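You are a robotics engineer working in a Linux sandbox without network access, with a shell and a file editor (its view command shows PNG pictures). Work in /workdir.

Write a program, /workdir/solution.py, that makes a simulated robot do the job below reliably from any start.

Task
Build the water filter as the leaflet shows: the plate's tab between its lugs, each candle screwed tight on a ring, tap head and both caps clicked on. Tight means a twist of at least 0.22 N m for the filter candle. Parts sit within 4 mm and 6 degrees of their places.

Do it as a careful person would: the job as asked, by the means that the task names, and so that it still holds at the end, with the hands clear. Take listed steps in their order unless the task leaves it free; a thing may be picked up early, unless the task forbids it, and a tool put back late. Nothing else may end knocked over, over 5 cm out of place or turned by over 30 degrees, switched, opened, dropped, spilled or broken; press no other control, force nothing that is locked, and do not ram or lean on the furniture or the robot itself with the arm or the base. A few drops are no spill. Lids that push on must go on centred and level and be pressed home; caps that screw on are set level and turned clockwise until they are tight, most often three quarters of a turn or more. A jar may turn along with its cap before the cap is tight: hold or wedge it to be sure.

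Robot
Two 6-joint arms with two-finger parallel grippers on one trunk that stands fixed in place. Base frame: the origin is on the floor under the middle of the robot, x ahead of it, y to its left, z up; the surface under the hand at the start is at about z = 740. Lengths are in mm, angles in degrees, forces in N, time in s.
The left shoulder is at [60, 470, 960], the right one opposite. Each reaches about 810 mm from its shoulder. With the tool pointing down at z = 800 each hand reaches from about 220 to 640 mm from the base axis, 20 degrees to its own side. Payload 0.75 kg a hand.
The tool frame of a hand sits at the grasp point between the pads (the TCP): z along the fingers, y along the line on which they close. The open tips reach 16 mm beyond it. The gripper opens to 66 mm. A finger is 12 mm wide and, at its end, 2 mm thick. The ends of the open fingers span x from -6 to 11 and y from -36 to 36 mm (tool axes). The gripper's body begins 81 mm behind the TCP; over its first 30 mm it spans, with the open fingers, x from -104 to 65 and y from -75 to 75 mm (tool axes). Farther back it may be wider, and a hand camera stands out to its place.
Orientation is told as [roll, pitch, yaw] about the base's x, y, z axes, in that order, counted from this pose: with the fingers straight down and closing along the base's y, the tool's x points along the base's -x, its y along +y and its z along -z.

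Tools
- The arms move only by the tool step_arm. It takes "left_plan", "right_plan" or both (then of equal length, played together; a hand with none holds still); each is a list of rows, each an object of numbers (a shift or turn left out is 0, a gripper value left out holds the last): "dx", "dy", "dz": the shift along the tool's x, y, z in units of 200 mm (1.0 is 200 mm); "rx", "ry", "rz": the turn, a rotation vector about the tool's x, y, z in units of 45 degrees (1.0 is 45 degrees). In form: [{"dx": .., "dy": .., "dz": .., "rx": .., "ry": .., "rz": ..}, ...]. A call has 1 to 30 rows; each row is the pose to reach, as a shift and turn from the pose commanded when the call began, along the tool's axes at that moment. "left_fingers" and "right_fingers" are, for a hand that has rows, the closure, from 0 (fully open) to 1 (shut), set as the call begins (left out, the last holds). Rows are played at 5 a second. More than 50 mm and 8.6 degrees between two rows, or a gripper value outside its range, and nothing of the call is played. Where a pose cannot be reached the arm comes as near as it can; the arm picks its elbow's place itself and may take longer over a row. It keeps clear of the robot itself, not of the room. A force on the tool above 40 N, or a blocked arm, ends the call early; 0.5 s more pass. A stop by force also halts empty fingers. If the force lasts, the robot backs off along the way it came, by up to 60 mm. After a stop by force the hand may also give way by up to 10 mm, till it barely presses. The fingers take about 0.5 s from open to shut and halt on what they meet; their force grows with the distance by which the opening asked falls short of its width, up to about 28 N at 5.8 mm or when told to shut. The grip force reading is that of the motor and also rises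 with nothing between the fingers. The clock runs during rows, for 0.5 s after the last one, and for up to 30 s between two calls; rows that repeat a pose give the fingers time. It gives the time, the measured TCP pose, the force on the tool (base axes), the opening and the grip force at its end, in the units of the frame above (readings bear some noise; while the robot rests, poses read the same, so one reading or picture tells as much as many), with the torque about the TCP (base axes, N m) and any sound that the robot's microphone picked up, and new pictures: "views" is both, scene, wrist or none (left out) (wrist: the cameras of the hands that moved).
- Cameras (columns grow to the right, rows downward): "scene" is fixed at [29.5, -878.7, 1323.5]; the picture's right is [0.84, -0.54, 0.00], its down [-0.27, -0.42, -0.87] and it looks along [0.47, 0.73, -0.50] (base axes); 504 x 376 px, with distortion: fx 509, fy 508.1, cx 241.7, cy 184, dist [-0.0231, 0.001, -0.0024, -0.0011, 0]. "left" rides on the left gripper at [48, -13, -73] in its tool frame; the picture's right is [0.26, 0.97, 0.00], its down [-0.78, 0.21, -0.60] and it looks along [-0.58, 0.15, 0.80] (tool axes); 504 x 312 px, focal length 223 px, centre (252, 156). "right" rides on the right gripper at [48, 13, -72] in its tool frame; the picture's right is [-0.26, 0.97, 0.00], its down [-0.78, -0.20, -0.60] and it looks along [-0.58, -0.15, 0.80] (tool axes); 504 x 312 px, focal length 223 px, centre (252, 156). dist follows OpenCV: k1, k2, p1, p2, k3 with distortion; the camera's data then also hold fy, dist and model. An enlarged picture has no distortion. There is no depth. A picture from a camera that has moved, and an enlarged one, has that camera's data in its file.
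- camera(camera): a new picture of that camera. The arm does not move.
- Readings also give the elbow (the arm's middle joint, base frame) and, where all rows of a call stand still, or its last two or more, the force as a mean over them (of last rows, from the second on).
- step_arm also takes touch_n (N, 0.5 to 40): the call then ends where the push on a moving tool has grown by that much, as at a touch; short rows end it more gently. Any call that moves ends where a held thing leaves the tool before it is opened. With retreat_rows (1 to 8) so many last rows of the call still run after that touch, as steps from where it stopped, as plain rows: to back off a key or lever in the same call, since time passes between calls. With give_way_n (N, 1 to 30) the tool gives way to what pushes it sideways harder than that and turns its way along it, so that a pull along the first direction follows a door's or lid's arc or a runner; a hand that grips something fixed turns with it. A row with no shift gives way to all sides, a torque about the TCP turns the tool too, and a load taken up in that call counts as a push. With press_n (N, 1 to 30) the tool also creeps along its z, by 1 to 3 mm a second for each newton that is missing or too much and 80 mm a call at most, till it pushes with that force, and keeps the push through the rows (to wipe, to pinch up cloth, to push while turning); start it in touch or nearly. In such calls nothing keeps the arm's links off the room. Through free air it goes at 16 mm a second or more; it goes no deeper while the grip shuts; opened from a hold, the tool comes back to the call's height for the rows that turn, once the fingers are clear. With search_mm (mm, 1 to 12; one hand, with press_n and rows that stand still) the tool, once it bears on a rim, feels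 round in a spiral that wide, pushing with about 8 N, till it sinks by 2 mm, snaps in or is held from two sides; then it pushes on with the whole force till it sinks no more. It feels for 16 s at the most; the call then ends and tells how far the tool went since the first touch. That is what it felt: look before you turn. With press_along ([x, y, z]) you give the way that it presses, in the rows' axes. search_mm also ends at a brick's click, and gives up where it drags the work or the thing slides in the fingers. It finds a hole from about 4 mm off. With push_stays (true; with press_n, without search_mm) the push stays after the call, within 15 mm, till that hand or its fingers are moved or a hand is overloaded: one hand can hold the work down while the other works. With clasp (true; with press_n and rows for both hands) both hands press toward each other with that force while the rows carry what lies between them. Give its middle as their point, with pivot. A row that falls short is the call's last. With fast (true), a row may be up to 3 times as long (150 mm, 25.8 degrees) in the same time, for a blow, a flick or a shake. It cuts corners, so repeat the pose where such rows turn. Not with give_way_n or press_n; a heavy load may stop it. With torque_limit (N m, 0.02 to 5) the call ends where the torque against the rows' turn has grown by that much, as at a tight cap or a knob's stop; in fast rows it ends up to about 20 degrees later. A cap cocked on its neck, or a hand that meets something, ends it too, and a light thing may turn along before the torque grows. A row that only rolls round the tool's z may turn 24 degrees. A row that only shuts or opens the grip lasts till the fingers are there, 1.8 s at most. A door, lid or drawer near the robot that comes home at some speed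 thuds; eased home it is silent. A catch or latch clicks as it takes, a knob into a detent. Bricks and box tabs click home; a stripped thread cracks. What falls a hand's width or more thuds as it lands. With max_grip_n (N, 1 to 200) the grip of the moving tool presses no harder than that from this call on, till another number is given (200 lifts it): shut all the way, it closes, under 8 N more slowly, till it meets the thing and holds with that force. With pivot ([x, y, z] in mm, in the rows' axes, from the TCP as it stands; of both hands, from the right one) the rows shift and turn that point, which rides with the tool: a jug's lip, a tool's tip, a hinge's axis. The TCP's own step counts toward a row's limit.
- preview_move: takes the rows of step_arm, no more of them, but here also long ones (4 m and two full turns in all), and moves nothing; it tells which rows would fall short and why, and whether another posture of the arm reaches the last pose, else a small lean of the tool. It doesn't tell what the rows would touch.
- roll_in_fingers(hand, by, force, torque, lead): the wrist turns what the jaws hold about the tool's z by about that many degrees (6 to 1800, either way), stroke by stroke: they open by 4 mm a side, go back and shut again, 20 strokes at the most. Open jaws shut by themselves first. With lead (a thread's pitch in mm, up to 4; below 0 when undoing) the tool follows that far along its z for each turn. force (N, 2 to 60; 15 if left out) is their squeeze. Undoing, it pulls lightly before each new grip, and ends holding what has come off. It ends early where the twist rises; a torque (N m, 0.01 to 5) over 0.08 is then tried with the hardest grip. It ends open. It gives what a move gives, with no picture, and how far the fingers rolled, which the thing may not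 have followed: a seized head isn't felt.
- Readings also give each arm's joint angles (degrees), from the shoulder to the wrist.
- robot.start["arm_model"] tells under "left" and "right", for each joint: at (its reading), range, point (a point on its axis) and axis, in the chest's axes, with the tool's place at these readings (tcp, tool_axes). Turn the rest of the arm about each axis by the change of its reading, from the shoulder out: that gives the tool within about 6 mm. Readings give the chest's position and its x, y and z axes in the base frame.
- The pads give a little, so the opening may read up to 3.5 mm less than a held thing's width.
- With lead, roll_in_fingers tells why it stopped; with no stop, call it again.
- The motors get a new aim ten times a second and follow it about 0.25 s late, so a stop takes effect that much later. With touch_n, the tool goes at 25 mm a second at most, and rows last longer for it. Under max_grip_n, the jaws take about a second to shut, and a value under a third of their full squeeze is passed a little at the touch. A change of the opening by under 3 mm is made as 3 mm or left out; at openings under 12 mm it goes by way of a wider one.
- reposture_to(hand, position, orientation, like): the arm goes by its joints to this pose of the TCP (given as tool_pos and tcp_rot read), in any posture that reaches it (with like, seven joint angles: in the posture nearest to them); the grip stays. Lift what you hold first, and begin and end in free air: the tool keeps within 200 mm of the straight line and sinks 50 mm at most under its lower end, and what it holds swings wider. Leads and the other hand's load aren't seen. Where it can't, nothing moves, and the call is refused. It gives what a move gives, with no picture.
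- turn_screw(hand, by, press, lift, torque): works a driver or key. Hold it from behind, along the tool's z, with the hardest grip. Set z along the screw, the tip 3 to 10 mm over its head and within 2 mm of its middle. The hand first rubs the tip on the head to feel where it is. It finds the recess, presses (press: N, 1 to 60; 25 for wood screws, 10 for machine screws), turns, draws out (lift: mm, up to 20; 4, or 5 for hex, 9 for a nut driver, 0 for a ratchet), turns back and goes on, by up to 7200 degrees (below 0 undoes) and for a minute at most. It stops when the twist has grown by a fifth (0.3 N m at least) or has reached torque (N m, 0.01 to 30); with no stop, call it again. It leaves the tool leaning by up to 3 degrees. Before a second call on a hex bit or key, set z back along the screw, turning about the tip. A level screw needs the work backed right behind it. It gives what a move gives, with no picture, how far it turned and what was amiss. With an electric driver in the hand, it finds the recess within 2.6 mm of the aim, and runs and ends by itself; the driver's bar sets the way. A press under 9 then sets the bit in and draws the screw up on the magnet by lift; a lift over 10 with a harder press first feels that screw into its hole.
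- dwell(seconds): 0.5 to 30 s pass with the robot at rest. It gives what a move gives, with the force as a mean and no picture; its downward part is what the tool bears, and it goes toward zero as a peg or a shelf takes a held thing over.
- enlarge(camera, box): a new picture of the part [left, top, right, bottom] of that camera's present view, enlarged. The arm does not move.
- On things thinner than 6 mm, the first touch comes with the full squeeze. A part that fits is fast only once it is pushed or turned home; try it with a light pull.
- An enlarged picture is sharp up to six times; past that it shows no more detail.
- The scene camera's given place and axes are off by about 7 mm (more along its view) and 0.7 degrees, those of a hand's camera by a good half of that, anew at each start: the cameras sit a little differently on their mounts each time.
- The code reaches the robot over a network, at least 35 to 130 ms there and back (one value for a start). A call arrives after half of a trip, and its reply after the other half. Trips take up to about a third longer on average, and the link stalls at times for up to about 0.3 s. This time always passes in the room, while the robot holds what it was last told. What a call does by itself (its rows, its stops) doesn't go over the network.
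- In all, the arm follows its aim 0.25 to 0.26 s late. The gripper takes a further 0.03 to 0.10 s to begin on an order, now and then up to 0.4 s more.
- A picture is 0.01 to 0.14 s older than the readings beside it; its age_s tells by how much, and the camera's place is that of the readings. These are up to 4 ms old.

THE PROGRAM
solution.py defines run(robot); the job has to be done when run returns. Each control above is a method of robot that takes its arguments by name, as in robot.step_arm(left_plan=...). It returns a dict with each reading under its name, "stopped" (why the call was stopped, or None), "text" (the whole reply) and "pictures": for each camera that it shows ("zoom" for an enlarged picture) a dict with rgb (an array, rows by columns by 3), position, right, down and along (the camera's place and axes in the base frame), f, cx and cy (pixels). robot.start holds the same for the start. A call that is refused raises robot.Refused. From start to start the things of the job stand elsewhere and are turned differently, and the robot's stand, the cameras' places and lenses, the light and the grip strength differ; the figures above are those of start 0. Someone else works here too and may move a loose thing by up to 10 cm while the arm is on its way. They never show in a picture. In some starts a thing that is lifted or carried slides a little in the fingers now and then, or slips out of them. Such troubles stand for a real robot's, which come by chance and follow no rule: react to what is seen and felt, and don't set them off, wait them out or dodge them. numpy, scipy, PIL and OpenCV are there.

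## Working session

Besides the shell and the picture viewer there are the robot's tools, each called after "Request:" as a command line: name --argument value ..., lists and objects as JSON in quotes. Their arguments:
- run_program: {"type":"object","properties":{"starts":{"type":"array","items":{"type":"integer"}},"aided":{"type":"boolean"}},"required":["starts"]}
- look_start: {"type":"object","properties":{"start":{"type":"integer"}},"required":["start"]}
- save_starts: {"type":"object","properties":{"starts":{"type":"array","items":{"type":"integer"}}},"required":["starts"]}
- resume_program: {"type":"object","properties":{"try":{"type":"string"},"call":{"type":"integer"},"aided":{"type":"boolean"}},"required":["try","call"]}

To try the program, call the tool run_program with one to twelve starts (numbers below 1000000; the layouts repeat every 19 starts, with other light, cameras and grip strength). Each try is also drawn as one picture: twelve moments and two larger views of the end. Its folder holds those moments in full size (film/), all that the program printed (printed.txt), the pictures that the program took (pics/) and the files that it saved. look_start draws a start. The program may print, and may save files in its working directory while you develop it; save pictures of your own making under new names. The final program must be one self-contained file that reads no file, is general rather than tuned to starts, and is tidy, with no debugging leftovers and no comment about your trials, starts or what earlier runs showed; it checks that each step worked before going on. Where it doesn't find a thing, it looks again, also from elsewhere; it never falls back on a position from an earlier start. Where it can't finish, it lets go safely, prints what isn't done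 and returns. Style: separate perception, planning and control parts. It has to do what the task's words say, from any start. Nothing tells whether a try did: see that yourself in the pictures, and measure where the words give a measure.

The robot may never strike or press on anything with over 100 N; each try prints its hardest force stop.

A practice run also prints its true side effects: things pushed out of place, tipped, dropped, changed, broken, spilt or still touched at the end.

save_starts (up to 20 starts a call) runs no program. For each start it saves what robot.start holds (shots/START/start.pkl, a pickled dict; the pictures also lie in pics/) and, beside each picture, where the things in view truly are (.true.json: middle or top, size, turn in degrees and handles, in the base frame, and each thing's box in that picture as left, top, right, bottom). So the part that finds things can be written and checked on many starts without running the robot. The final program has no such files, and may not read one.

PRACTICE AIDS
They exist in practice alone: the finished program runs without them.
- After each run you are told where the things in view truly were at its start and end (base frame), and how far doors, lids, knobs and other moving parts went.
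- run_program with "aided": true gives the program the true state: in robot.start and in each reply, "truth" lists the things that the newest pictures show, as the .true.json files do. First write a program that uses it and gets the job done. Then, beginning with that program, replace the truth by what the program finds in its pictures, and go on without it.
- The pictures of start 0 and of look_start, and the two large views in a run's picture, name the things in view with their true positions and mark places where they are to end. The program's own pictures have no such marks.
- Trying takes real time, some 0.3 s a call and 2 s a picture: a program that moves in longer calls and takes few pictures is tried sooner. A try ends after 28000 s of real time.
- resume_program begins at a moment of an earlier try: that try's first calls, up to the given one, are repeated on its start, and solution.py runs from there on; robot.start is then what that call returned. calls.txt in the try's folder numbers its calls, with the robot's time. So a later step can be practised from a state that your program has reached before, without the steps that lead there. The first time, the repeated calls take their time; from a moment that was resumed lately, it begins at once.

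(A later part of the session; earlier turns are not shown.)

```bash
cd /workdir/src2; cat calib.py arm.py watch.py
```

```text
from fing import *

# =============================================================================
# Perception: calibrating the arms while measuring the parts
# =============================================================================

# An arm's errors: six joint offsets, the shift and the tilt of its base, the shift and the turn of its camera.
ERROR_SPREAD = vec(1, 1, 1, 1.5, 2.5, 3.5, 6, 4, 3, 0.6, 0.6, 2.5, 2.5, 5.5, 0.3, 0.3, 0.3)
SHAPE_ERROR = vec(0.45, 0.45, 0.45, 0.15, 0.15, 0.15)
FINGER_ERROR = vec(0.4, 0.4, 0.4, 0.8, 0.8, 0.8)


def weight_of(fit, error):
    return np.linalg.inv(np.linalg.inv(fit.information) + np.diag(error ** 2))


class Stay:
    """A shape's stay at one place: the pose expected there, its sightings and the pose that fits them all."""

    def __init__(self, shape, T, spread):
        self.middle = pose(shape.centre)
        self.pose = self.expected = T
        self.spread, self.sightings = np.array(spread, float), []


class Calibration:
    """One least-squares problem for the errors of both arms and the poses of all that they have seen."""

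    def __init__(self, arms):
        self.arms, self.stays = list(arms), []
        self.solve()

    def add(self, arm, stay, fit):
        if stay not in self.stays:
            self.stays.append(stay)
        stay.sightings.append((arm, arm.joints, arm.linkage.jacobian(arm.joints), fit.seen, weight_of(fit, SHAPE_ERROR)))
        self.solve()

    def _terms(self):
        """Each term of the problem: its unknowns, its Jacobian, its weight and its miss."""
        count = len(ERROR_SPREAD)
        own = {arm: k * count + np.arange(count) for k, arm in enumerate(self.arms)}
        for arm in self.arms:
            yield own[arm], np.eye(count), np.diag(ERROR_SPREAD ** -2.0), arm.errors
            if arm.finger_fit is not None:
                seen = arm.mount @ arm.finger_fit.seen
                jacobian = carried(place_of(seen) - place_of(arm.mount)) @ along(arm.mount)
                yield own[arm][-6:], jacobian, weight_of(arm.finger_fit, FINGER_ERROR), difference(seen, pose())
        for k, stay in enumerate(self.stays):
            unknowns = len(self.arms) * count + 6 * k + np.arange(6)
            middle = stay.pose @ stay.middle
            yield unknowns, np.eye(6), np.diag(stay.spread ** -2.0), difference(middle, stay.expected @ stay.middle)
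            for arm, joints, by_joints, in_camera, weight in stay.sightings:
                tool = arm.linkage.forward(joints)
                seen = tool @ arm.mount @ in_camera
                levers = place_of(seen) - [place_of(tool), arm.linkage.shoulder, place_of(tool @ arm.mount)]
                jacobian = np.hstack([carried(levers[0]) @ by_joints, carried(levers[1])[:, :5],
                                      carried(levers[2]) @ along(tool @ arm.mount), -np.eye(6)])
                miss = difference(seen, middle)
                yield np.r_[own[arm], unknowns], jacobian, weight / np.sqrt(1.0 + miss @ weight @ miss / 12.0), miss

    def solve(self, rounds=3):
        first = len(self.arms) * len(ERROR_SPREAD)
        for _ in range(rounds):
            information, pull = np.zeros((first + 6 * len(self.stays),) * 2), np.zeros(first + 6 * len(self.stays))
            for unknowns, jacobian, weight, miss in self._terms():
                information[np.ix_(unknowns, unknowns)] += jacobian.T @ weight @ jacobian
                pull[unknowns] -= jacobian.T @ weight @ miss
            step = np.linalg.solve(information, pull)
            for arm, change in zip(self.arms, step[:first].reshape(len(self.arms), -1)):
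                arm.correct(arm.errors + change)
            for stay, change in zip(self.stays, step[first:].reshape(-1, 6)):
                stay.pose = nudged(stay.pose, change, place_of(stay.pose @ stay.middle))
from kin import *
from calib import *

# =============================================================================
# Control: one arm
# =============================================================================

FULL_OPENING = 66.0
JOINT_STIFFNESS = vec(2.0, 2.8, 5.0, 1.0, 1.0, 0.3)  # N m per degree

# How far (degrees) a command has to lead each joint against friction and the arm's weight, when the joint
# rises and when it falls: a share for each of the arm's three levers, and a constant.
LAGS = np.array([
    [[0, 0, 0, 0.2], [-1.77, -0.66, -0.66, 0.33], [-0.38, -2.34, 0, 0.63], [0, 0, 0, 0.15], [0, 0, -1.1, 0.3], [0, 0, 0, 0.2]],
    [[0, 0, 0, -0.15], [-5.25, -2.79, -2.95, -0.61], [-0.27, -3.76, 0, 0.07], [0, 0, 0, -0.13], [0, 0, -1.1, -0.25],
     [0, 0, 0, -0.15]]])


def angles_to_axes(angles):
    return Rotation.from_euler("xyz", angles, degrees=True).as_matrix() @ FINGERS_DOWN


def axes_to_angles(R):
    return Rotation.from_matrix(R @ FINGERS_DOWN).as_euler("xyz", degrees=True)


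def row_for(step):
    return dict(zip(("dx", "dy", "dz", "rx", "ry", "rz"), np.r_[step[:3, 3] / 200.0, rot_log(step[:3, :3]) / 45.0].tolist()))


class Arm:
    """One arm with its gripper and camera. Its tool pose is the true one, as far as the calibration knows it."""

    def __init__(self, robot, side):
        self.robot, self.side = robot, side
        model, chest = robot.start["arm_model"][side], np.array(robot.start["chest position"])
        self.as_read, self.linkage = Linkage(model, chest), Linkage(model, chest)
        self.held, self.in_hand, self.grasp, self.weight = None, None, None, 0.0
        self.trim, self.sounds = np.zeros((2, 6)), []
        self._note(robot.start)
        self._lose_aim()
        self.lens = View(robot.start["pictures"][side])
        self.given_mount = self.lens.pose = inverse(self.read) @ self.lens.pose
        self.finger_fit = sight_fingers(self.lens, self.opening)
        self.correct(np.zeros(len(ERROR_SPREAD)))

    def correct(self, errors):
        self.errors, self.linkage.offsets = errors, errors[:6]
        self.linkage.base = pose(self.linkage.shoulder + errors[6:9], rot([*errors[9:11], 0.0]))
        self.mount = self.given_mount @ pose(errors[11:14], rot(errors[14:]))

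    @property
    def tool(self):
        return self.linkage.forward(self.joints)

    @property
    def clicked(self):
        return any("snap" in sound or "click" in sound for sound in self.sounds)

    def _note(self, reply):
        self.joints = np.array(reply[self.side + "_joint angles"])[JOINTS]
        self._note_pose(pose(reply[self.side + "_tool_pos"], angles_to_axes(reply[self.side + "_tcp_rot"])))
        self.opening = reply[self.side + "_grip_width"]
        self.force = np.array(reply[self.side + "_contact_force"])
        self.moment = np.array(reply[self.side + "_moment"])
        self.sounds += [line for line in reply.get("text", "").splitlines() if line.startswith("heard")]
        return reply

    def _note_pose(self, read):
        """Takes the joints from the pose as read, which has finer digits than they have."""
        solved = self.as_read.inverse(read)
        self.read = read
        if solved is not None and np.abs(solved - self.joints).max() < 20.0:
            self.joints = solved

    def _lose_aim(self):
        self.aim, self.aim_known = self.read, False

    def lags(self, q):
        """How far each joint's command has to lead the joint, when it rises and when it falls."""
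        return LAGS @ np.r_[self.linkage.levers(q), 1.0] + self.trim + self.lead_for(q, UP * self.weight)

    def lead_for(self, q, force):
        """How far the joints' commands have to lead for the TCP to exert a force."""
        return np.degrees(self.linkage.jacobian(q)[:3].T @ force) / 1000.0 / JOINT_STIFFNESS if force.any() else 0.0

    def fix_aim(self):
        """Gives the arm an absolute command, so that the relative rows start from a known pose. Needs free air."""
        if not self.aim_known:
            aim = self.as_read.forward(self.joints + self.lags(self.joints).mean(0))
            try:
                self._note(self.robot.reposture_to(hand=self.side, position=place_of(aim).tolist(),
                                                   orientation=axes_to_angles(aim[:3, :3]).tolist()))
                self.aim, self.aim_known = aim, True
            except self.robot.Refused:
                pass

    def play(self, commands, **options):
        """Plays joint commands as rows; returns why they were stopped, if they were."""
        poses = [self.aim]
        for command in commands:
            poses += between(poses[-1], self.as_read.forward(command), 48.0, 8.3)
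        for first in range(1, len(poses), 30):
            rows = [row_for(inverse(self.aim) @ T) for T in poses[first:first + 30]]
            reply = self._note(self.robot.step_arm(**{self.side + "_plan": rows}, **options))
            self.aim = poses[first + len(rows) - 1]
            if reply["stopped"] or "reach" in reply["text"]:
                self._lose_aim()
                return reply["stopped"] or "out of reach"
        return None

    def follow(self, path, learn=False, push=None, **options):
        """Goes along a joint path, with each command led by what friction, weight and a push will take from it."""
        at, way, commands = self.joints, np.zeros(6), []
        for q in path:
            moving = np.abs(q - at) > 0.05
            way = np.where(moving, np.sign(q - at), way)
            rising, falling = self.lags(q)
            side = way.copy()
            if self.weight > 5.0:
                side[1:3] = np.where(way[1:3] == 0, 0.6 * way[2:0:-1], way[1:3])
            lead = (rising + falling + side * (rising - falling)) / 2 + (0.0 if push is None else self.lead_for(q, push))
            if not commands and len(path) > 1:
                commands.append(at + lead)
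            at = np.where(moving, q, at)
            commands.append(at + lead)
        stopped = self.play(commands + commands[-1:], **options)
        if stopped:
            raise Setback(f"the {self.side} arm stopped: {stopped}")
        if learn:
            miss = np.clip(at - self.joints, -0.8, 0.8) * np.abs(way)
            self.trim += 0.3 * miss * np.where([way > 0, way < 0], 1.0, 0.5)

    def line(self, T, step=25.0):
        """The joint path of a straight line to a pose."""
        path = [self.linkage.inverse(X) for X in between(self.tool, T, step, 6.0)]
        if any(q is None for q in path):
            raise Setback(f"a pose is beyond the {self.side} arm's reach")
        return path

    def glide(self, T, step=25.0, **options):
        self.follow(self.line(T, step), **options)

    def settle(self, T, within=0.6, tries=5):
        """Corrects the pose in free air till it is close enough; its height may be less exact."""
        for _ in range(tries):
            miss = difference(T, self.tool)
            if norm(miss[:3] * [1.0, 1.0, 0.4]) < within and norm(miss[3:]) < within:
                break
            self.glide(T, learn=True)

    def _work_fingers(self, closure, force):
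        still = {self.side + "_plan": [{"dx": 0.0}] * 2, self.side + "_fingers": float(closure)}
        if self._note(self.robot.step_arm(**still, max_grip_n=force))["stopped"]:
            self._lose_aim()

    def open(self, width=FULL_OPENING):
        self._work_fingers(1.0 - min(width, FULL_OPENING) / FULL_OPENING, 200)

    def shut(self, force=200):
        self._work_fingers(1.0, force)

    def photograph(self, points=None, margin=0.0):
        """A view from the hand's camera with the fingers masked, enlarged to some points and a margin round them."""
        self.lens.pose = self.tool @ self.mount
        box = None if points is None else self.lens.box_round(points, margin)
        if box is None:
            view = View(self.robot.camera(camera=self.side)["pictures"][self.side])
        else:
            view = View(self.robot.enlarge(camera=self.side, box=box.tolist())["pictures"]["zoom"])
        self._note_pose(view.pose @ inverse(self.given_mount))
        return self.placed(view, self.tool)

    def placed(self, view, tool):
        """The view as the camera has it at this tool pose."""
        view.pose, view.hidden = tool @ self.mount, np.zeros_like(view.hidden)
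        for piece in Fingers(self.opening).pieces():
            view.hide(apply(tool, piece), 0.8)
        return view
from haul import *

# =============================================================================
# Perception: measuring the parts with the hands' cameras
# =============================================================================

GOOD_FIT = 0.36
IN_HAND_SPREAD = vec(3.0, 0.8, 3.0, 2.0, 5.0, 2.5)


def best_fit(shape, guesses, view, slack, spread, pivot=None):
    fits = [fit_shape(shape, T, view, spread, prior=guess, pivot=pivot)
            for guess in guesses for T in slide_search(shape, guess, view, slack) + [guess]]
    return max(fits, key=lambda fit: fit.score)


class Watcher:
    """Keeps the room's poses and the arms' calibration true to the pictures."""

    def __init__(self, room, arms):
        self.room, self.calibration = room, Calibration(arms)

    def _with_blockers(self, view, arm, part):
        view.blockers = self.room.things([part, arm.held])
        if arm.held not in (None, part):
            view.blockers.append((arm.held.shape, view.pose @ inverse(arm.mount) @ arm.in_hand))
        return view

    def view_of(self, arm, part, T, margin):
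        return self._with_blockers(arm.photograph(apply(T, part.shape.hull), margin), arm, part)

    def share_seen(self, arm, part, tool):
        """The share of a part's edges that the camera would show at this tool pose."""
        edges = Edges(part.shape, part.pose, self._with_blockers(arm.placed(arm.lens, tool), arm, part))
        return len(edges.points) / max(edges.total, 1)

    def measure(self, arm, part, slack=8.0, steady=3.0):
        """Looks for a part within some slack of its pose. Where it has moved more than steady, a new stay begins."""
        view = self.view_of(arm, part, part.pose, slack + 4.0)
        spread = np.r_[slack, slack, part.stay.spread[2:5] + [0.8, 0.4, 0.4], 5.0]
        fit = best_fit(part.shape, [part.pose], view, slack, spread)
        middle = apply(fit.pose, part.shape.centre)
        twins = [other for other in self.room.of_kind(part.kind) if other not in (part, arm.held) and not other.lost]
        if fit.score < GOOD_FIT or any(norm(other.centre - middle) < 20.0 for other in twins):
            return False
        if norm(middle - part.centre) > steady:
            part.renew(fit.pose)
        self.calibration.add(arm, part.stay, fit)
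        return True

    def measure_in_hand(self, arm):
        """Finds how the held part lies between the fingers."""
        part = arm.held
        view = self.view_of(arm, part, arm.tool @ arm.in_hand, 10.0)
        tool = arm.tool
        T = tool @ arm.in_hand
        stiffness = stiffness_along(tool, IN_HAND_SPREAD)
        pads = apply(tool, [PAD_MIDDLE, 0.0, 6.0])
        fit = best_fit(part.shape, [T], view, 4.0, stiffness, apply(inverse(T), pads))
        if fit.score < GOOD_FIT + 0.08:
            slips = [shifted(turned(T, rot(tool[:3, 1] * angle), pads), -UP * sink)
                     for angle in (0, -10, 10, -22, 22, -36, 36) for sink in (0.0, 7.0)]
            other = best_fit(part.shape, slips, view, 12.0, stiffness, apply(inverse(T), pads))
            fit = other if other.score > fit.score + 0.08 else fit
        if fit.score > GOOD_FIT - 0.06:
            arm.in_hand = inverse(tool) @ fit.pose
        return fit.score > GOOD_FIT - 0.06
```

```bash
cd /workdir/src2; cat room.py plan.py
```

```text
from parts import *
from arm import *

# =============================================================================
# Planning: what is in the way
# =============================================================================

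# Balls (x, y, z, radius) that cover a finger, y counted from its pad, and the rest of the hand, in the tool frame.
FINGER_BALLS = np.array([(x, y, z, r) for xs, y, z, r in [
    ((1, 6.5), 1, 14.2, 2.3), ((0, 7), 2.3, 8, 3.2), ((-3, 3, 9), 3.5, 1, 4), ((-5, 2, 9), 6, -8, 6),
    ((-7, 1, 9), 9, -19, 8), ((-8, 9), 12, -32, 11), ((-10, 4, 17), 14, -48, 13), ((-8, 12), 14, -68, 14)] for x in xs])
HAND_BALLS = np.array([(x, y, -98, 19) for x in (-15, 15) for y in (-60, -30, 0, 30, 60)] + [
    (0, 0, -125, 38), (0, 0, -160, 36), (0, 0, -200, 38), (48, -12, -78, 18), (48, 12, -78, 18), (35, 0, -95, 18),
    (-80, 0, -120, 32), (-50, 0, -135, 24)], float)
FOREARM_RADIUS = 38.0

# Furniture: the robot's own stand in the base frame, the leaflet and the wall behind the board in the board's frame.
ROBOT_STAND = Shape(boxes=[("", (-200, -600, 0), (205, 600, 825))])
BACKGROUND = Shape(boxes=[("", (205, 30, -12), (400, 400, 230)), ("", (310, -1000, -12), (500, 1000, 800))])


# How far a part may be from the pose expected of it: shifts (mm) and turns (degrees) along the base axes.
STANDING = vec(30.0, 30.0, 0.6, 0.2, 0.2, 10.0)
LOOSE = vec(30.0, 30.0, 6.0, 6.0, 6.0, 10.0)


class Part:
    def __init__(self, kind, T, spread):
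        self.kind, self.shape = kind, SHAPES[kind]
        self.seat, self.lost = None, False
        self.expect(T, spread)

    def expect(self, T, spread):
        """Begins a new stay: earlier sightings no longer tell where the part is."""
        self.stay = Stay(self.shape, T, spread)

    def renew(self, T=None):
        """Begins a new stay that rests as the last one did, after the part may have slid."""
        T = self.pose if T is None else T
        self.expect(slid(self.stay.expected, T), self.stay.spread)
        self.stay.pose = T

    @property
    def pose(self):
        return self.stay.pose

    @property
    def centre(self):
        return apply(self.pose, self.shape.centre)

    @property
    def lean(self):
        return angle_between(axis_of(self.pose), UP)


class Room:
    """What is known to stand on the table."""

    def __init__(self):
        self.board, self.parts, self.holders = None, [], []

    def of_kind(self, kind):
        return [part for part in self.parts if part.kind == kind]

    def the(self, kind):
        return self.of_kind(kind)[0]

    def stack(self):
        return [part for part in self.parts if part.kind == "tank" or part.seat is not None]

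    def seat_pose(self, seat):
        return self.the(seat.carrier).pose @ pose(seat.place)

    def on_board(self, points):
        """The points in the board's frame."""
        return apply(inverse(self.board.pose), points)

    def ground(self, points, margin=0.0):
        """The height of the board or the table under each point."""
        if self.board is None:
            return np.full(np.shape(points)[:-1], BOARD_TOP)
        over = (np.abs(self.on_board(points)[..., :2]) < BOARD_HALF + np.asarray(margin)[..., None]).all(-1)
        return np.where(over, BOARD_TOP, TABLE_TOP)

    def things(self, without=()):
        return ([(part.shape, part.pose) for part in self.parts if part not in without and not part.lost]
                + [(shape, pose([*stay.pose[:2, 3], BOARD_TOP])) for shape, stay in self.holders])

    def obstacles(self, without=()):
        behind = [] if self.board is None else [(BACKGROUND, self.board.pose)]
        return self.things(without) + [(ROBOT_STAND, pose())] + behind


def gap_to(obstacles, points, radii, enough=40.0):
    """The smallest gap between some balls and the obstacles, if it is less than enough."""
    for shape, T in obstacles:
        local = apply(inverse(T), points)
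        near = np.linalg.norm(local - shape.centre, axis=1) - radii < shape.size + enough
        if near.any():
            enough = min(enough, float((shape.distance(local[near]) - radii[near]).min()))
    return enough


def arm_balls(arm, q, opening):
    """Centres and radii of the balls that cover the fingers, the hand and the forearm, in that order."""
    elbow, wrist, tool = arm.linkage.chain(q)
    finger = FINGER_BALLS + [0.0, opening / 2, 0.0, 0.0]
    hand = np.vstack([finger, finger * [1, -1, 1, 1], HAND_BALLS])
    forearm = np.linspace(wrist, elbow, 8)[1:]
    return np.vstack([apply(tool, hand[:, :3]), forearm]), np.r_[hand[:, 3], np.full(len(forearm), FOREARM_RADIUS)]


def posture(arm, T):
    """Joint angles for a tool pose, if they are well clear of the joints' ends and of singular postures."""
    q = arm.linkage.inverse(T)
    if q is None:
        return None
    low, high = arm.linkage.limits.T
    inside = ((q > low + 4.0) & (q < high - 4.0)).all()
    return q if inside and 28.0 < q[2] < 150.0 and abs(q[3]) < 115.0 and q[4] > 14.0 else None


def free_gap(room, arm, q, opening=None, load=None):
    """The gap that the arm, with a load (part, pose in the tool frame), has to everything at this posture."""
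    points, radii = arm_balls(arm, q, arm.opening if opening is None else opening)
    part, in_hand = load or (arm.held, arm.in_hand)
    if part is not None:
        skin = apply(arm.linkage.forward(q) @ in_hand, part.shape.skin)
        points, radii = np.vstack([points, skin]), np.r_[radii, np.zeros(len(skin))]
    above = float((points[:, 2] - radii - room.ground(points, radii + 10.0)).min())
    return min(above, gap_to(room.obstacles([part]), points, radii))


def joint_line(a, b, step=4.0):
    count = int(np.abs((b - a) * [1.0, 1.0, 1.0, 0.7, 0.7, 0.55]).max() / step) + 1
    return list(np.linspace(a, b, count + 1)[1:])


def route(room, arm, goal):
    """A joint path from the arm's posture to the goal that keeps as clear as its two ends allow."""
    start = arm.joints
    ends = [(place_of(arm.linkage.forward(q)), min(free_gap(room, arm, q) - 2.0, 28.0)) for q in (start, goal)]

    def clear(a, b):
        for q in joint_line(a, b, 2.0):
            tcp = place_of(arm.linkage.forward(q))
            if free_gap(room, arm, q) < min([28.0] + [gap + 0.1 * norm(tcp - end) for end, gap in ends]):
                return False
        return True

    def ways_out(q):
        """Paths that lift the tool from a posture, higher and higher, drawn in to the shoulder where they must."""
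        path, T = [q], arm.linkage.forward(q)
        inward = unit((arm.linkage.shoulder - place_of(T)) * [1.0, 1.0, 0.0])
        yield path
        for _ in range(14):
            for shift in (UP * 30.0, UP * 25.0 + inward * 15.0, UP * 15.0 + inward * 25.0):
                higher = posture(arm, shifted(T, shift))
                if higher is not None and clear(path[-1], higher):
                    path, T = path + [higher], shifted(T, shift)
                    break
            else:
                return
            yield path

    if clear(start, goal):
        return joint_line(start, goal)
    outs, ins = list(ways_out(start)), list(ways_out(goal))

    def height(path):
        return arm.linkage.forward(path[-1])[2, 3]

    levels = np.arange(min(height(outs[0]), height(ins[0])) + 30.0, max(height(outs[-1]), height(ins[-1])) + 30.0, 30.0)
    tried = set()
    for level in levels:
        out, into = (min(paths, key=lambda path: abs(height(path) - level)) for paths in (outs, ins))
        if (len(out), len(into)) not in tried:
            tried.add((len(out), len(into)))
            if clear(out[-1], into[-1]):
                return out[1:] + joint_line(out[-1], into[-1]) + into[-2::-1]
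    rng = np.random.default_rng(0)
    for _ in range(60):
        via = (outs[-1][-1] + ins[-1][-1]) / 2 + rng.normal(size=6) * [15, 15, 15, 5, 10, 5] + [0, -15, 0, 0, 0, 0]
        if posture(arm, arm.linkage.forward(via)) is not None and clear(outs[-1][-1], via) and clear(via, ins[-1][-1]):
            return outs[-1][1:] + joint_line(outs[-1][-1], via) + joint_line(via, ins[-1][-1]) + ins[-1][-2::-1]
    raise Setback(f"the {arm.side} arm has no free way")


def look_pose(arm, target, distance, R):
    """The tool pose with these axes whose camera has the target at that distance, just short of the fingertips."""
    eye = place_of(arm.mount)
    sight = unit(vec(0.0, 0.0, 62.0) - eye)
    return pose(target - R @ (eye + sight * distance), R)


def find_look(room, arm, target, distance, wish=(0.0, 10.0, 0.0)):
    """A free posture that looks at the target, as near as may be to the wished side, tilt and roll."""
    ahead = heading(target - arm.linkage.shoulder)
    options = [(side, tilt, wish[2] * share, far) for side in (-40, -20, 0, 20, 40) for tilt in range(-20, 61, 10)
               for share in (1.0, 0.5) for far in (1.0, 1.3, 1.7, 2.2)]
    options.sort(key=lambda o: abs(o[0] - wish[0]) / 2 + abs(o[1] - wish[1]) + abs(o[2] - wish[2]) / 3 + 50 * (o[3] - 1))
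    for side, tilt, roll, far in options:
        q = posture(arm, look_pose(arm, target, distance * far, tool_axes(ahead + side, tilt) @ rot_z(roll)))
        if q is not None and free_gap(room, arm, q) > 30.0:
            return q
    raise Setback(f"the {arm.side} arm finds no place to look from")
from room import *

# =============================================================================
# Planning: grasps, seats and places to set things down
# =============================================================================

FINGERTIP, PAD_MIDDLE = 16.4, 3.0


class Grasp:
    """A tool pose in a part's frame. Grasps of one family differ only by a turn about the part's axis."""

    def __init__(self, family, T, width):
        self.family, self.pose, self.width = family, T, width
        self.tilt = angle_between(axis_of(T), -UP)
        self.opening = min(max(width + 18.0, 36.0), FULL_OPENING)


def tool_at(point, depth, azimuth, tilt, across=PAD_MIDDLE):
    """The tool pose that has a point between its pads, at some depth behind the fingertips."""
    R = tool_axes(azimuth, tilt)
    return pose(point - R @ [across, 0.0, FINGERTIP - depth], R)


def top_grasps(lowest, depth, width, most=55, across=PAD_MIDDLE):
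    """Grasps across a round part from above, with the fingertips down to the given height on it."""
    tilts = [tilt for tilt in range(-55, 56, 5) if abs(tilt) <= most and (tilt % 10 == 0 or abs(tilt) > 30)]
    heights = {tilt: lowest + depth * bearing(tilt)[0] + 5.0 * abs(bearing(tilt)[1]) for tilt in tilts}
    return [Grasp(("top", lowest, tilt), tool_at(UP * heights[tilt], depth, azimuth, tilt, across), width)
            for tilt in tilts for azimuth in range(0, 360, 15)]


def body_grasps(height, depth, width):
    """Grasps across a round part at a slant, to turn it over."""
    return [Grasp(("body", side * tilt), tool_at(UP * height, depth, azimuth, side * tilt), width)
            for tilt in (20, 35, 45, 55, 70, 90, 110, 135, 150) for side in (-1, 1) for azimuth in range(0, 360, 15)]


def wall_grasps(radius, top, depth, skip=0):
    """Grasps on the wall of an open vessel, leaning along the rim."""
    return [Grasp(("wall", side, tilt),
                  tool_at(bearing(angle) * radius + UP * (top - depth / 2 * bearing(tilt)[0]), depth / 2, angle + side, tilt), 3.4)
            for tilt in (-30, -15, 0, 15, 25, 35, 45, 52) for side in (-90, 90) for angle in range(skip, 361 - max(skip, 1), 10)]


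GRASPS = {
    "tank": wall_grasps(79.8, 185.0, 44.0, skip=40),
    "barrel": wall_grasps(80.0, 135.0, 26.0),
    "plate": top_grasps(27.0, 16.0, 13.4),
    "lid": top_grasps(15.0, 7.0, 55.6),
    "ring": top_grasps(-1.5, 3.8, 34.0, most=40) + top_grasps(0.3, 2.0, 34.0, most=30),
    "candle": top_grasps(62.0, 18.0, 47.8, most=0, across=0.0) + body_grasps(62.0, 16.0, 47.8),
    "strainer": top_grasps(33.0, 5.0, 47.0) + body_grasps(26.0, 12.0, 56.4),
    "dust cap": top_grasps(2.5, 5.0, 56.0) + body_grasps(8.0, 5.0, 56.0),
    "tap head": top_grasps(13.5, 5.0, 29.4) + body_grasps(18.0, 6.0, 29.4),
    "vent cap": top_grasps(2.5, 6.0, 22.0) + body_grasps(8.0, 6.0, 22.0),
}


def reach_cost(room, arm, part, T, grasp, rise=40.0, elbow=None):
    """How awkward it is to hold the part at pose T with this grasp, and to come and go; None if it can't be done."""
    tool = T @ grasp.pose
    tilt = angle_between(axis_of(tool), -UP)
    if tilt > 57.0 or abs(tool[2, 1]) > 0.45:
        return None
    postures = [posture(arm, X) for X in (tool, shifted(tool, UP * rise), shifted(tool, -50.0 * axis_of(tool)))]
    least = (58.0 if part.kind == "tank" else 38.0) if elbow is None else elbow
    if any(q is None or q[2] < least for q in postures) or np.ptp(postures, axis=0).max() > 60.0:
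        return None
    obstacles, fingers = room.obstacles([part]), 2 * len(FINGER_BALLS)
    points, radii = arm_balls(arm, postures[0], grasp.opening)
    above = points[:, 2] - radii - room.ground(points)
    if above[:fingers].min() < -1.2:
        return None
    points[:fingers, 2] += 6.0
    gap = min(above[fingers:].min() - 3.0, gap_to(obstacles, points, radii, 18.0))
    if gap > 2.5:
        gap = min(gap, gap_to([(part.shape, T)], points[fingers:], radii[fingers:], 18.0),
                  gap_to(obstacles, *arm_balls(arm, postures[2], grasp.opening), 18.0))
    if gap <= 2.5:
        return None
    _, _, bent, twist, bend, roll = postures[0]
    bent = min(q[2] for q in postures)
    return (18.0 - gap + 0.12 * tilt + 12.0 * abs(tool[2, 1]) + 0.25 * max(0.0, 70.0 - bent) + 0.6 * max(0.0, 48.0 - bent)
            + 0.03 * abs(twist) + 0.3 * max(0.0, 30.0 - bend) + 0.015 * abs(roll) + 0.1 * max(0.0, abs(roll) - 130.0))


def ways_to_take(room, arm, part, T, grasps=None, **limits):
    """The grasps that work on the part at pose T, with their costs, best first."""
    costs = [(reach_cost(room, arm, part, T, grasp, **limits), grasp) for grasp in grasps or GRASPS[part.kind]]
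    return sorted([way for way in costs if way[0] is not None], key=lambda way: way[0])


class Goal:
    """Where a part is to go: a pose, or any turn of it about its own axis."""

    def __init__(self, T, any_turn, rise=40.0, most_tilt=180.0):
        self.pose, self.any_turn, self.rise, self.most_tilt = T, any_turn, rise, most_tilt
        self.known = {}

    def way(self, room, arm, part, grasp):
        """The cost and the tool pose of the best way to get there with this grasp, or None."""
        key = arm.side, grasp.family if self.any_turn else grasp
            poses = [self.pose @ pose(R=rot_z(a)) for a in (range(0, 360, 15) if self.any_turn else [0])]
            ways = [(reach_cost(room, arm, part, T, grasp, self.rise), T @ grasp.pose)
                    for T in poses if grasp.tilt <= self.most_tilt]
            self.known[key] = min([way for way in ways if way[0] is not None], key=lambda way: way[0], default=None)


class Transfer:
    """One arm takes a part with a grasp and brings it to a goal, where the tool has the given pose."""

    def __init__(self, cost, arm, grasp, goal, tool):
        self.cost, self.arm, self.grasp, self.goal, self.tool = cost, arm, grasp, goal, tool

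    @property
    def result(self):
        return self.tool @ inverse(self.grasp.pose)


def best_transfer(room, arm, part, ways, goal):
    best = None
    for cost, grasp in ways:
        if best is not None and cost >= best.cost:
            break
        way = goal.way(room, arm, part, grasp)
        if way is not None and (best is None or cost + way[0] < best.cost):
            best = Transfer(cost + way[0], arm, grasp, goal, way[1])
    return best


def free_spots(room, part):
    """Level places on the board and on the table beside it where the part fits, each with its gap to other things."""
    radius = part.shape.rings[:, 2].max()
    x, y = np.meshgrid(np.arange(-150.0, 151.0, 10.0), np.arange(-640.0, 401.0, 10.0))
    x, y = x.ravel(), y.ravel()
    foot = min(radius, 25.0) + 8.0
    on_board = (np.abs(x) < BOARD_HALF[0] - foot) & (np.abs(y) < BOARD_HALF[1] - foot)
    beside = (y < -BOARD_HALF[1] - radius - 15.0) & (x > -BOARD_HALF[0] + foot)
    spots = apply(room.board.pose, np.c_[x, y, np.where(on_board, 0.0, TABLE_TOP - BOARD_TOP)][on_board | beside])
    gaps = np.full(len(spots), 60.0)
    for shape, T in room.things([part]):
        outline = cv2.convexHull(apply(T, shape.hull)[:, :2].astype(np.float32))
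        near = np.nonzero(np.linalg.norm(spots[:, :2] - T[:2, 3], axis=1) < 2 * shape.size + radius + 60.0)[0]
        gaps[near] = np.minimum(gaps[near], [-cv2.pointPolygonTest(outline, tuple(spots[k, :2]), True) - radius for k in near])
    return spots[gaps > 7.0], gaps[gaps > 7.0]


def spread_out(spots, costs, apart, count):
    """The cheapest spots that lie some way apart."""
    chosen = []
    for k in np.argsort(costs):
        if len(chosen) < count and all(norm(spots[k] - spots[j]) >= apart for j in chosen):
            chosen.append(k)
    return chosen


def span(arm, points):
    return np.linalg.norm((points - arm.linkage.shoulder)[..., :2], axis=-1)


def fits_at(room, part, T, gap=6.0):
    skin = apply(T, part.shape.skin)
    return gap_to(room.obstacles([part]), skin, np.zeros(len(skin))) > gap


def seat_goal(room, seat):
    return Goal(room.seat_pose(seat), seat.kind not in KEYED, seat.rise, 7.0 if seat.kind == "candle" else 46.0)


def resting_goals(room, arm, builder, part, lean, count):
    """Goals on the board for a part at this lean, where the arm can leave it and the builder can take it."""
    spots, gaps = free_spots(room, part)
    costs = np.maximum(span(builder, spots), 470.0) + 1.5 * np.maximum(span(arm, spots) - 580.0, 0.0) - 1.5 * gaps
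    costs += 0.1 * np.linalg.norm(spots - part.centre, axis=1) + 300.0 * (spots[:, 2] < BOARD_TOP)
    for k in spread_out(spots, costs, 35.0, count):
        for yaw in range(0, 360, 30) if lean or part.kind in KEYED else [0]:
            T = rest_pose(part.shape, spots[k], lean, yaw)
            if fits_at(room, part, T):
                yield Goal(T, part.kind not in KEYED)


def next_transfer(room, arms, builder, part, goal):
    """The transfer that brings a part to its goal, or else to a rest from which the way there is shorter."""
    ways = {arm: ways_to_take(room, arm, part, part.pose) for arm in arms if span(arm, part.centre) < 900.0}
    direct = best_transfer(room, builder, part, ways.get(builder, []), goal)
    if direct is not None and direct.cost < 30.0:
        return direct
    best = (np.inf, None) if direct is None else (direct.cost - 12.0, direct)
    for lean in sorted((0.0, *OTHER_RESTS.get(part.kind, ()))):
        if best[1] is not None and lean or lean > part.lean + 15.0:
            break
        for arm in [arm for arm in ways if ways[arm]]:
            for rest in resting_goals(room, arm, builder, part, lean, 2 if lean else 5):
                first = best_transfer(room, arm, part, ways[arm], rest)
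                if first is not None and first.cost < best[0]:
                    onward = onward_cost(room, builder, part, rest.pose, goal)
                    best = min(best, (first.cost + onward, first), key=lambda option: option[0])
    if best[1] is None:
        raise Setback(f"no arm can take the {part.kind} where it is")
    return best[1]


def onward_cost(room, builder, part, T, goal):
    """The cost of the builder's next transfer from pose T, or a high one that grows with what is left to do."""
    lean = angle_between(axis_of(T), UP)
    ways = ways_to_take(room, builder, part, T)
    if lean < 1.0:
        onward = best_transfer(room, builder, part, ways, goal)
        if onward is not None:
            return onward.cost
    costs = [cost for cost, grasp in ways if grasp.tilt < 56.0]
    return 100.0 + lean + min(costs, default=50.0 + span(builder, place_of(T)) / 5.0)
```

```bash
cd /workdir/src2; cat haul.py work.py
```

```text
from plan import *

# =============================================================================
# Planning: moving the tank, which is more than a shoulder can raise at a long reach
# =============================================================================

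SHOULDER_LIMIT = 11.0
LEAST_ELBOW = 37.0


class Haul:
    """Ways for one arm to move the tank upright with one grasp.

    A state holds the waist, shoulder and elbow angles and the tank's turn relative to the waist.
    """

    def __init__(self, room, arm, tank, grasp):
        self.room, self.arm, self.tank, self.grasp = room, arm, tank, grasp
        self.in_hand = inverse(grasp.pose)

    def state(self, T):
        q = posture(self.arm, T @ self.grasp.pose)
        return None if q is None else np.r_[q[:3], wrap(yaw_of(T) - self.arm.linkage.mirror * q[0])]

    def joints(self, state):
        linkage = self.arm.linkage
        R = rot_z(state[3] + linkage.mirror * state[0]) @ self.grasp.pose[:3, :3]
        return posture(self.arm, pose(linkage.chain(np.r_[state[:3], 0, 0, 0])[1] + R[:, 2] * linkage.hand, R))

    def burden(self, q):
        """The torque (N m) that the arm and the tank put on the shoulder."""
        elbow, wrist, tool = self.arm.linkage.chain(q)
        points = np.array([elbow, wrist, place_of(tool), place_of(tool @ self.in_hand)]) - self.arm.linkage.shoulder
        return points @ bearing(heading(points[1])) @ [7.4, 7.6, 3.3, 8.4] / 1000.0

    def leg(self, a, b, gap):
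        """The joint path of a straight line between two states, or None if it is blocked or too heavy."""
        count = int(np.abs((b - a) / [2.5, 3.0, 4.0, 7.0]).max()) + 1
        path = [self.joints(state) for state in np.linspace(a, b, count + 1)[1:]]
        if any(q is None or q[2] < LEAST_ELBOW for q in path) or np.abs(np.diff(path, axis=0)).max(initial=0) > 30.0:
            return None
        if b[1] < a[1] and max(map(self.burden, path)) > SHOULDER_LIMIT:
            return None
        for q in path[::-1]:
            if free_gap(self.room, self.arm, q, 4.0, (self.tank, self.in_hand)) < gap:
                return None
        return path

    def ways_up(self, T):
        """Legs that lift the tank off pose T with the elbow, swing it round the wrist and raise the shoulder."""
        start = self.state(T)
        swings = sorted(((lift, swing, waist) for lift in (9, 13, 18, 24) for swing in range(-120, 121, 15) for waist in (0, -7, 7)),
                        key=lambda s: 2 * abs(s[0] - 13) + abs(s[1]) + 2 * abs(s[2]))
        lifts = {}
        for lift, swing, waist in swings if start is not None else ():
            a = start - [0, 0, lift, 0]
            b = a + [waist, 0, 0, swing]
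            q = self.joints(b)
            if q is not None and self.burden(q) < SHOULDER_LIMIT:
                if lift not in lifts:
                    lifts[lift] = self.leg(start, a, 3.0)
                swung = lifts[lift] and self.leg(a, b, 24.0)
                c = b - [0, 7, 0, 0]
                raised = swung and self.leg(b, c, 24.0)
                if raised:
                    yield [lifts[lift], swung, raised], c

    def way_down(self, c, T):
        """Legs from a raised state to just above pose T."""
        end = self.state(shifted(T, UP * 40.0))
        if end is None:
            return None
        end[3] = c[3] + wrap(end[3] - c[3])
        for first, last in ((0, 0), (7, 7), (12, 14), (18, 20), (18, 30), (25, 38)):
            a, b = c - [0, first, 0, 0], end - [0, last, 0, 0]
            across = self.leg(a, b, 30.0)
            legs = across and [self.leg(c, a, 24.0), across, self.leg(b, end, 12.0)]
            if legs and all(legs):
                return legs
        return None


def drag_target(room, arm, tank):
    """The pose nearest to the arm's shoulder to which the tank can slide in a straight line."""
    others, best = room.obstacles([tank]), tank.pose
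    for way in range(0, 360, 8):
        for length in np.arange(10.0, 130.0, 10.0):
            T = shifted(tank.pose, bearing(way) * length)
            skin = apply(T, tank.shape.skin)
            if span(arm, place_of(T)) > span(arm, place_of(tank.pose)) or span(arm, place_of(T)) < 500.0 \
                    or (room.ground(place_of(T), -60.0) != room.ground(place_of(tank.pose))) \
                    or gap_to(others, skin, np.zeros(len(skin))) < 14.0:
                break
            best = min(best, T, key=lambda X: span(arm, place_of(X)))
    return best


def plan_haul(room, arm, tank, goals):
    """A grasp, a pose to drag the tank to, the legs through the air and the goal they end at; or None."""
    dragged = drag_target(room, arm, tank)
    ways = []
    for cost, grasp in ways_to_take(room, arm, tank, tank.pose, rise=0.0, elbow=42.0):
        there = reach_cost(room, arm, tank, dragged, grasp, 50.0, LEAST_ELBOW)
        if there is not None:
            haul = Haul(room, arm, tank, grasp)
            ways.append((cost + there + 25.0 * max(0.0, haul.burden(posture(arm, dragged @ grasp.pose)) - SHOULDER_LIMIT), haul))
    for _, haul in sorted(ways, key=lambda way: way[0])[:30]:
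        ends = [(reach_cost(room, arm, tank, T, haul.grasp, 50.0, 50.0), cost, T) for cost, T in goals]
        ends = sorted([end for end in ends if end[0] is not None], key=lambda end: end[0] + end[1])
        for (up, raised), _ in zip(haul.ways_up(dragged) if ends else (), range(3)):
            for _, _, T in ends[:4]:
                down = haul.way_down(raised, T)
                if down:
                    return haul.grasp, dragged, up + down, T
    return None


def building_sites(room, arm, tank):
    """Poses for the tank on the table beside the board, within easy reach of the arm, each with a cost."""
    spots, gaps = free_spots(room, tank)
    costs = np.abs(span(arm, spots) - 390.0) / 6.0 - gaps / 8.0 + 200.0 * (spots[:, 2] > TABLE_TOP)
    costs += np.maximum(0.0, room.on_board(spots)[:, 1] + 600.0) / 8.0
    sites = []
    for k in spread_out(spots, costs, 40.0, 2):
        for yaw in range(0, 360, 15):
            T = pose(spots[k], rot_z(yaw))
            socket = apply(T, SOCKET)
            over_table = room.on_board(socket)[0] > -BOARD_HALF[0] - 20.0
            if over_table and fits_at(room, tank, T, 20.0) and room.ground(apply(T, tank.shape.hull), 15.0).max() == TABLE_TOP:
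                sites.append((costs[k] + abs(span(arm, socket) - 380.0) / 15.0, T))
    return sites


def halfway_sites(room, arm, tank):
    """Poses for the tank on the board that are nearer to the arm's shoulder, each with a cost."""
    spots, gaps = free_spots(room, tank)
    inside = room.ground(spots, -40.0) > TABLE_TOP
    costs = span(arm, spots) / 4.0 - np.minimum(gaps, 25.0) + 1000.0 * (~inside | (span(arm, spots) < span(arm, tank.centre) - 260.0))
    poses = [(costs[k], pose(spots[k], rot_z(yaw))) for k in spread_out(spots, costs, 15.0, 3) for yaw in range(0, 360, 15)]
    return [(cost, T) for cost, T in poses if cost < 1000.0 and fits_at(room, tank, T, 10.0)]
from watch import *

# =============================================================================
# Control: taking, carrying and fitting parts
# =============================================================================

GRIP = {"ring": 6.0}


def aligned(arm, goal, any_turn):
    """The tool pose near the present one that has the held part at the goal pose."""
    held = (arm.tool @ arm.in_hand)[:3, :3]
    R = rot_between(held[:, 2], axis_of(goal)) @ held if any_turn else goal[:3, :3]
    return pose(place_of(goal), R) @ inverse(arm.in_hand)


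def height_over(arm, T, axis):
    return float((place_of(arm.tool) - place_of(T)) @ axis)


class Worker:
    """The two arms at work. The right one builds; the left one brings what the right cannot reach."""

    def __init__(self, robot):
        self.left, self.right = Arm(robot, "left"), Arm(robot, "right")
        self.arms, self.room = (self.left, self.right), Room()
        self.watcher, self.parked = Watcher(self.room, self.arms), set()

    # ----- moving about

    def _go(self, arm, q):
        if q is None:
            raise Setback(f"a pose is beyond the {arm.side} arm's reach")
        arm.fix_aim()
        arm.follow(route(self.room, arm, q), learn=arm.held is None)

    def park(self, arm):
        if arm not in self.parked:
            self._go(arm, posture(arm, pose([330.0, arm.linkage.shoulder[1] * 0.92, 1090.0], tool_axes(0.0))))
            self.parked.add(arm)

    def travel(self, arm, q):
        self.park(self.left if arm is self.right else self.right)
        self.parked.discard(arm)
        self._go(arm, q)

    def look_at(self, arm, part, wish=(0.0, 10.0, 0.0)):
        self.travel(arm, find_look(self.room, arm, part.centre, max(140.0, 2.0 * part.shape.size), wish))

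    # ----- taking and leaving

    def approach(self, arm, part, grasp):
        """Goes to just before a grasp and measures the part from there."""
        expected = part.pose
        for distance in (2.0 * part.shape.size - 30.0, 75.0, 50.0):
            tool = expected @ grasp.pose
            q = posture(arm, shifted(tool, -axis_of(tool) * np.clip(distance, 50.0, 130.0)))
            if q is not None and free_gap(self.room, arm, q, FULL_OPENING) > 6.0:
                break
        if arm.opening < FULL_OPENING - 3.0:
            arm.open()
        self.travel(arm, q)
        part.renew()
        if not self.watcher.measure(arm, part, 20.0):
            part.lost = True
            raise Setback(f"the {part.kind} is not where it was")
        change = difference(part.pose, expected)
        if norm(change[:3]) > 12.0 or norm(change[3:]) > 12.0:
            raise Setback(f"the {part.kind} has moved")

    def close_on(self, arm, part, grasp):
        tool = part.pose @ grasp.pose
        near = shifted(tool, -axis_of(tool) * 50.0)
        arm.glide(near)
        arm.settle(near, 1.5, 2)
        if grasp.opening < FULL_OPENING - 3.0:
            arm.open(grasp.opening)
        arm.glide(tool, step=8.0)
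        arm.settle(tool, 0.8, 2)
        arm.shut(GRIP.get(part.kind, 200))
        arm.held, arm.grasp, arm.in_hand = part, grasp, inverse(arm.tool) @ part.pose
        arm.bare_trim = arm.trim.copy()
        self.check_grip(arm)

    def check_grip(self, arm):
        width = arm.grasp.width
        if not max(0.7 * width - 3.0, 0.8) < arm.opening < width + 8.0:
            raise Setback(f"the {arm.held.kind} is not between the fingers")

    def pick(self, arm, part, grasp, rise=45.0):
        self.approach(arm, part, grasp)
        self.close_on(arm, part, grasp)
        lifted = shifted(arm.tool, UP * rise)
        arm.glide(lifted, step=8.0)
        self.check_grip(arm)
        arm.trim += np.clip(arm.linkage.inverse(lifted) - arm.joints, -1.5, 1.5)
        if not self.watcher.measure_in_hand(arm):
            raise Setback(f"the {part.kind} does not show between the fingers")

    def hold_over(self, arm, goal):
        """Carries the held part to high above its goal."""
        grasp = Grasp(object(), inverse(arm.in_hand), arm.grasp.width)
        way = goal.way(self.room, arm, arm.held, grasp)
        if way is None:
            raise Setback(f"the {arm.held.kind} cannot be brought to its place as it is held")
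        self.travel(arm, arm.linkage.inverse(shifted(way[1], UP * goal.rise)))
        self.check_grip(arm)
        self.watcher.measure_in_hand(arm)

    def lower(self, arm, T, axis, beyond=7.0):
        """Goes down the axis, past pose T if need be, till the tool is held up; returns its height over T then."""
        aim = height = height_over(arm, T, axis)
        free = max(arm.force @ axis, 0.0)
        while height - aim < (2.5 if arm.force @ axis > free + 9.0 else 5.0):
            if height < -beyond:
                raise Setback(f"nothing is under the {arm.held.kind}")
            aim -= 2.5
            arm.glide(shifted(T, axis * aim))
            height = height_over(arm, T, axis)
        return height

    def let_go(self, arm):
        """Opens the fingers with no push on the part, and draws them back."""
        arm.trim, arm.weight = arm.bare_trim, 0.0
        arm.follow([arm.joints])
        arm.open(arm.grasp.opening)
        arm.held.expect(arm.tool @ arm.in_hand, LOOSE)
        arm.held = None
        arm.glide(shifted(arm.tool, -axis_of(arm.tool) * 50.0), step=10.0)

    def set_down(self, arm, goal):
        part = arm.held
        self.hold_over(arm, goal)
        tool = aligned(arm, goal.pose, goal.any_turn)
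        arm.glide(shifted(tool, UP * 6.0), step=8.0)
        self.lower(arm, tool, UP)
        rest = slid(goal.pose, arm.tool @ arm.in_hand) if part.kind in KEYED else tool @ arm.in_hand
        self.let_go(arm)
        part.expect(rest, STANDING if angle_between(axis_of(rest), UP) < 1.0 else LOOSE)

    # ----- fitting

    def check_carrier(self, arm, carrier):
        """Makes sure that the carrier still stands where it was measured, unless the held part hides it."""
        before = carrier.centre
        if self.watcher.share_seen(arm, carrier, arm.tool) > 0.15:
            if not self.watcher.measure(arm, carrier, 8.0, 2.0) or norm(carrier.centre - before) > 6.0:
                self.room.the("tank").lost = True
                raise Setback("the filter has moved")

    def insert(self, arm, seat):
        """Lets the held part down into its seat; returns the tool's pose for a part that is home, and the seat's axis."""
        any_turn = seat.kind not in KEYED
        self.hold_over(arm, seat_goal(self.room, seat))
        self.check_carrier(arm, self.room.the(seat.carrier))
        goal = self.room.seat_pose(seat)
        axis = axis_of(goal)
        arm.glide(shifted(aligned(arm, goal, any_turn), axis * seat.rise))
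        arm.glide(shifted(aligned(arm, goal, any_turn), axis * (seat.entry + 12.0)), step=10.0)
        self.watcher.measure_in_hand(arm)
        tool = aligned(arm, goal, any_turn)
        arm.settle(shifted(tool, axis * (seat.entry + 8.0)), 0.5)
        arm.glide(shifted(tool, axis * (seat.entry + 4.0)))
        arm.settle(shifted(tool, axis * (seat.entry + 3.0)), 0.7, 2)
        arm.sounds.clear()
        self.lower(arm, tool, axis)
        return tool, axis

    def press(self, arm, axis):
        """Pushes harder and harder along the axis till a click is heard."""
        start, correction = arm.tool, np.zeros(6)
        for force in np.arange(9.0, 45.0, 3.0):
            if arm.clicked or arm.force @ axis > 33.0:
                break
            drift = difference(start, arm.tool)
            depth = drift[:3] @ axis
            correction += 0.5 * np.r_[drift[:3] - depth * axis, drift[3:]]
            arm.glide(shifted(nudged(start, correction, place_of(start)), -axis * (depth + 1.0)), push=-axis * force)
        return arm.clicked

    def inspect(self, arm, part, seat):
        """Measures a part and its carrier from two sides; returns the part's pose relative to its seat, or None."""
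        carrier = self.room.the(seat.carrier)
        carrier.renew()
        if arm.opening < FULL_OPENING - 3.0:
            arm.open()
        seen = 0
        for wish in ((-20.0, 10.0, 50.0), (20.0, 10.0, -50.0)):
            self.look_at(arm, part, wish)
            seen += self.watcher.measure(arm, part, 8.0, 8.0)
            self.watcher.measure(arm, carrier, 8.0, 8.0)
        return inverse(self.room.seat_pose(seat)) @ part.pose if seen else None
```

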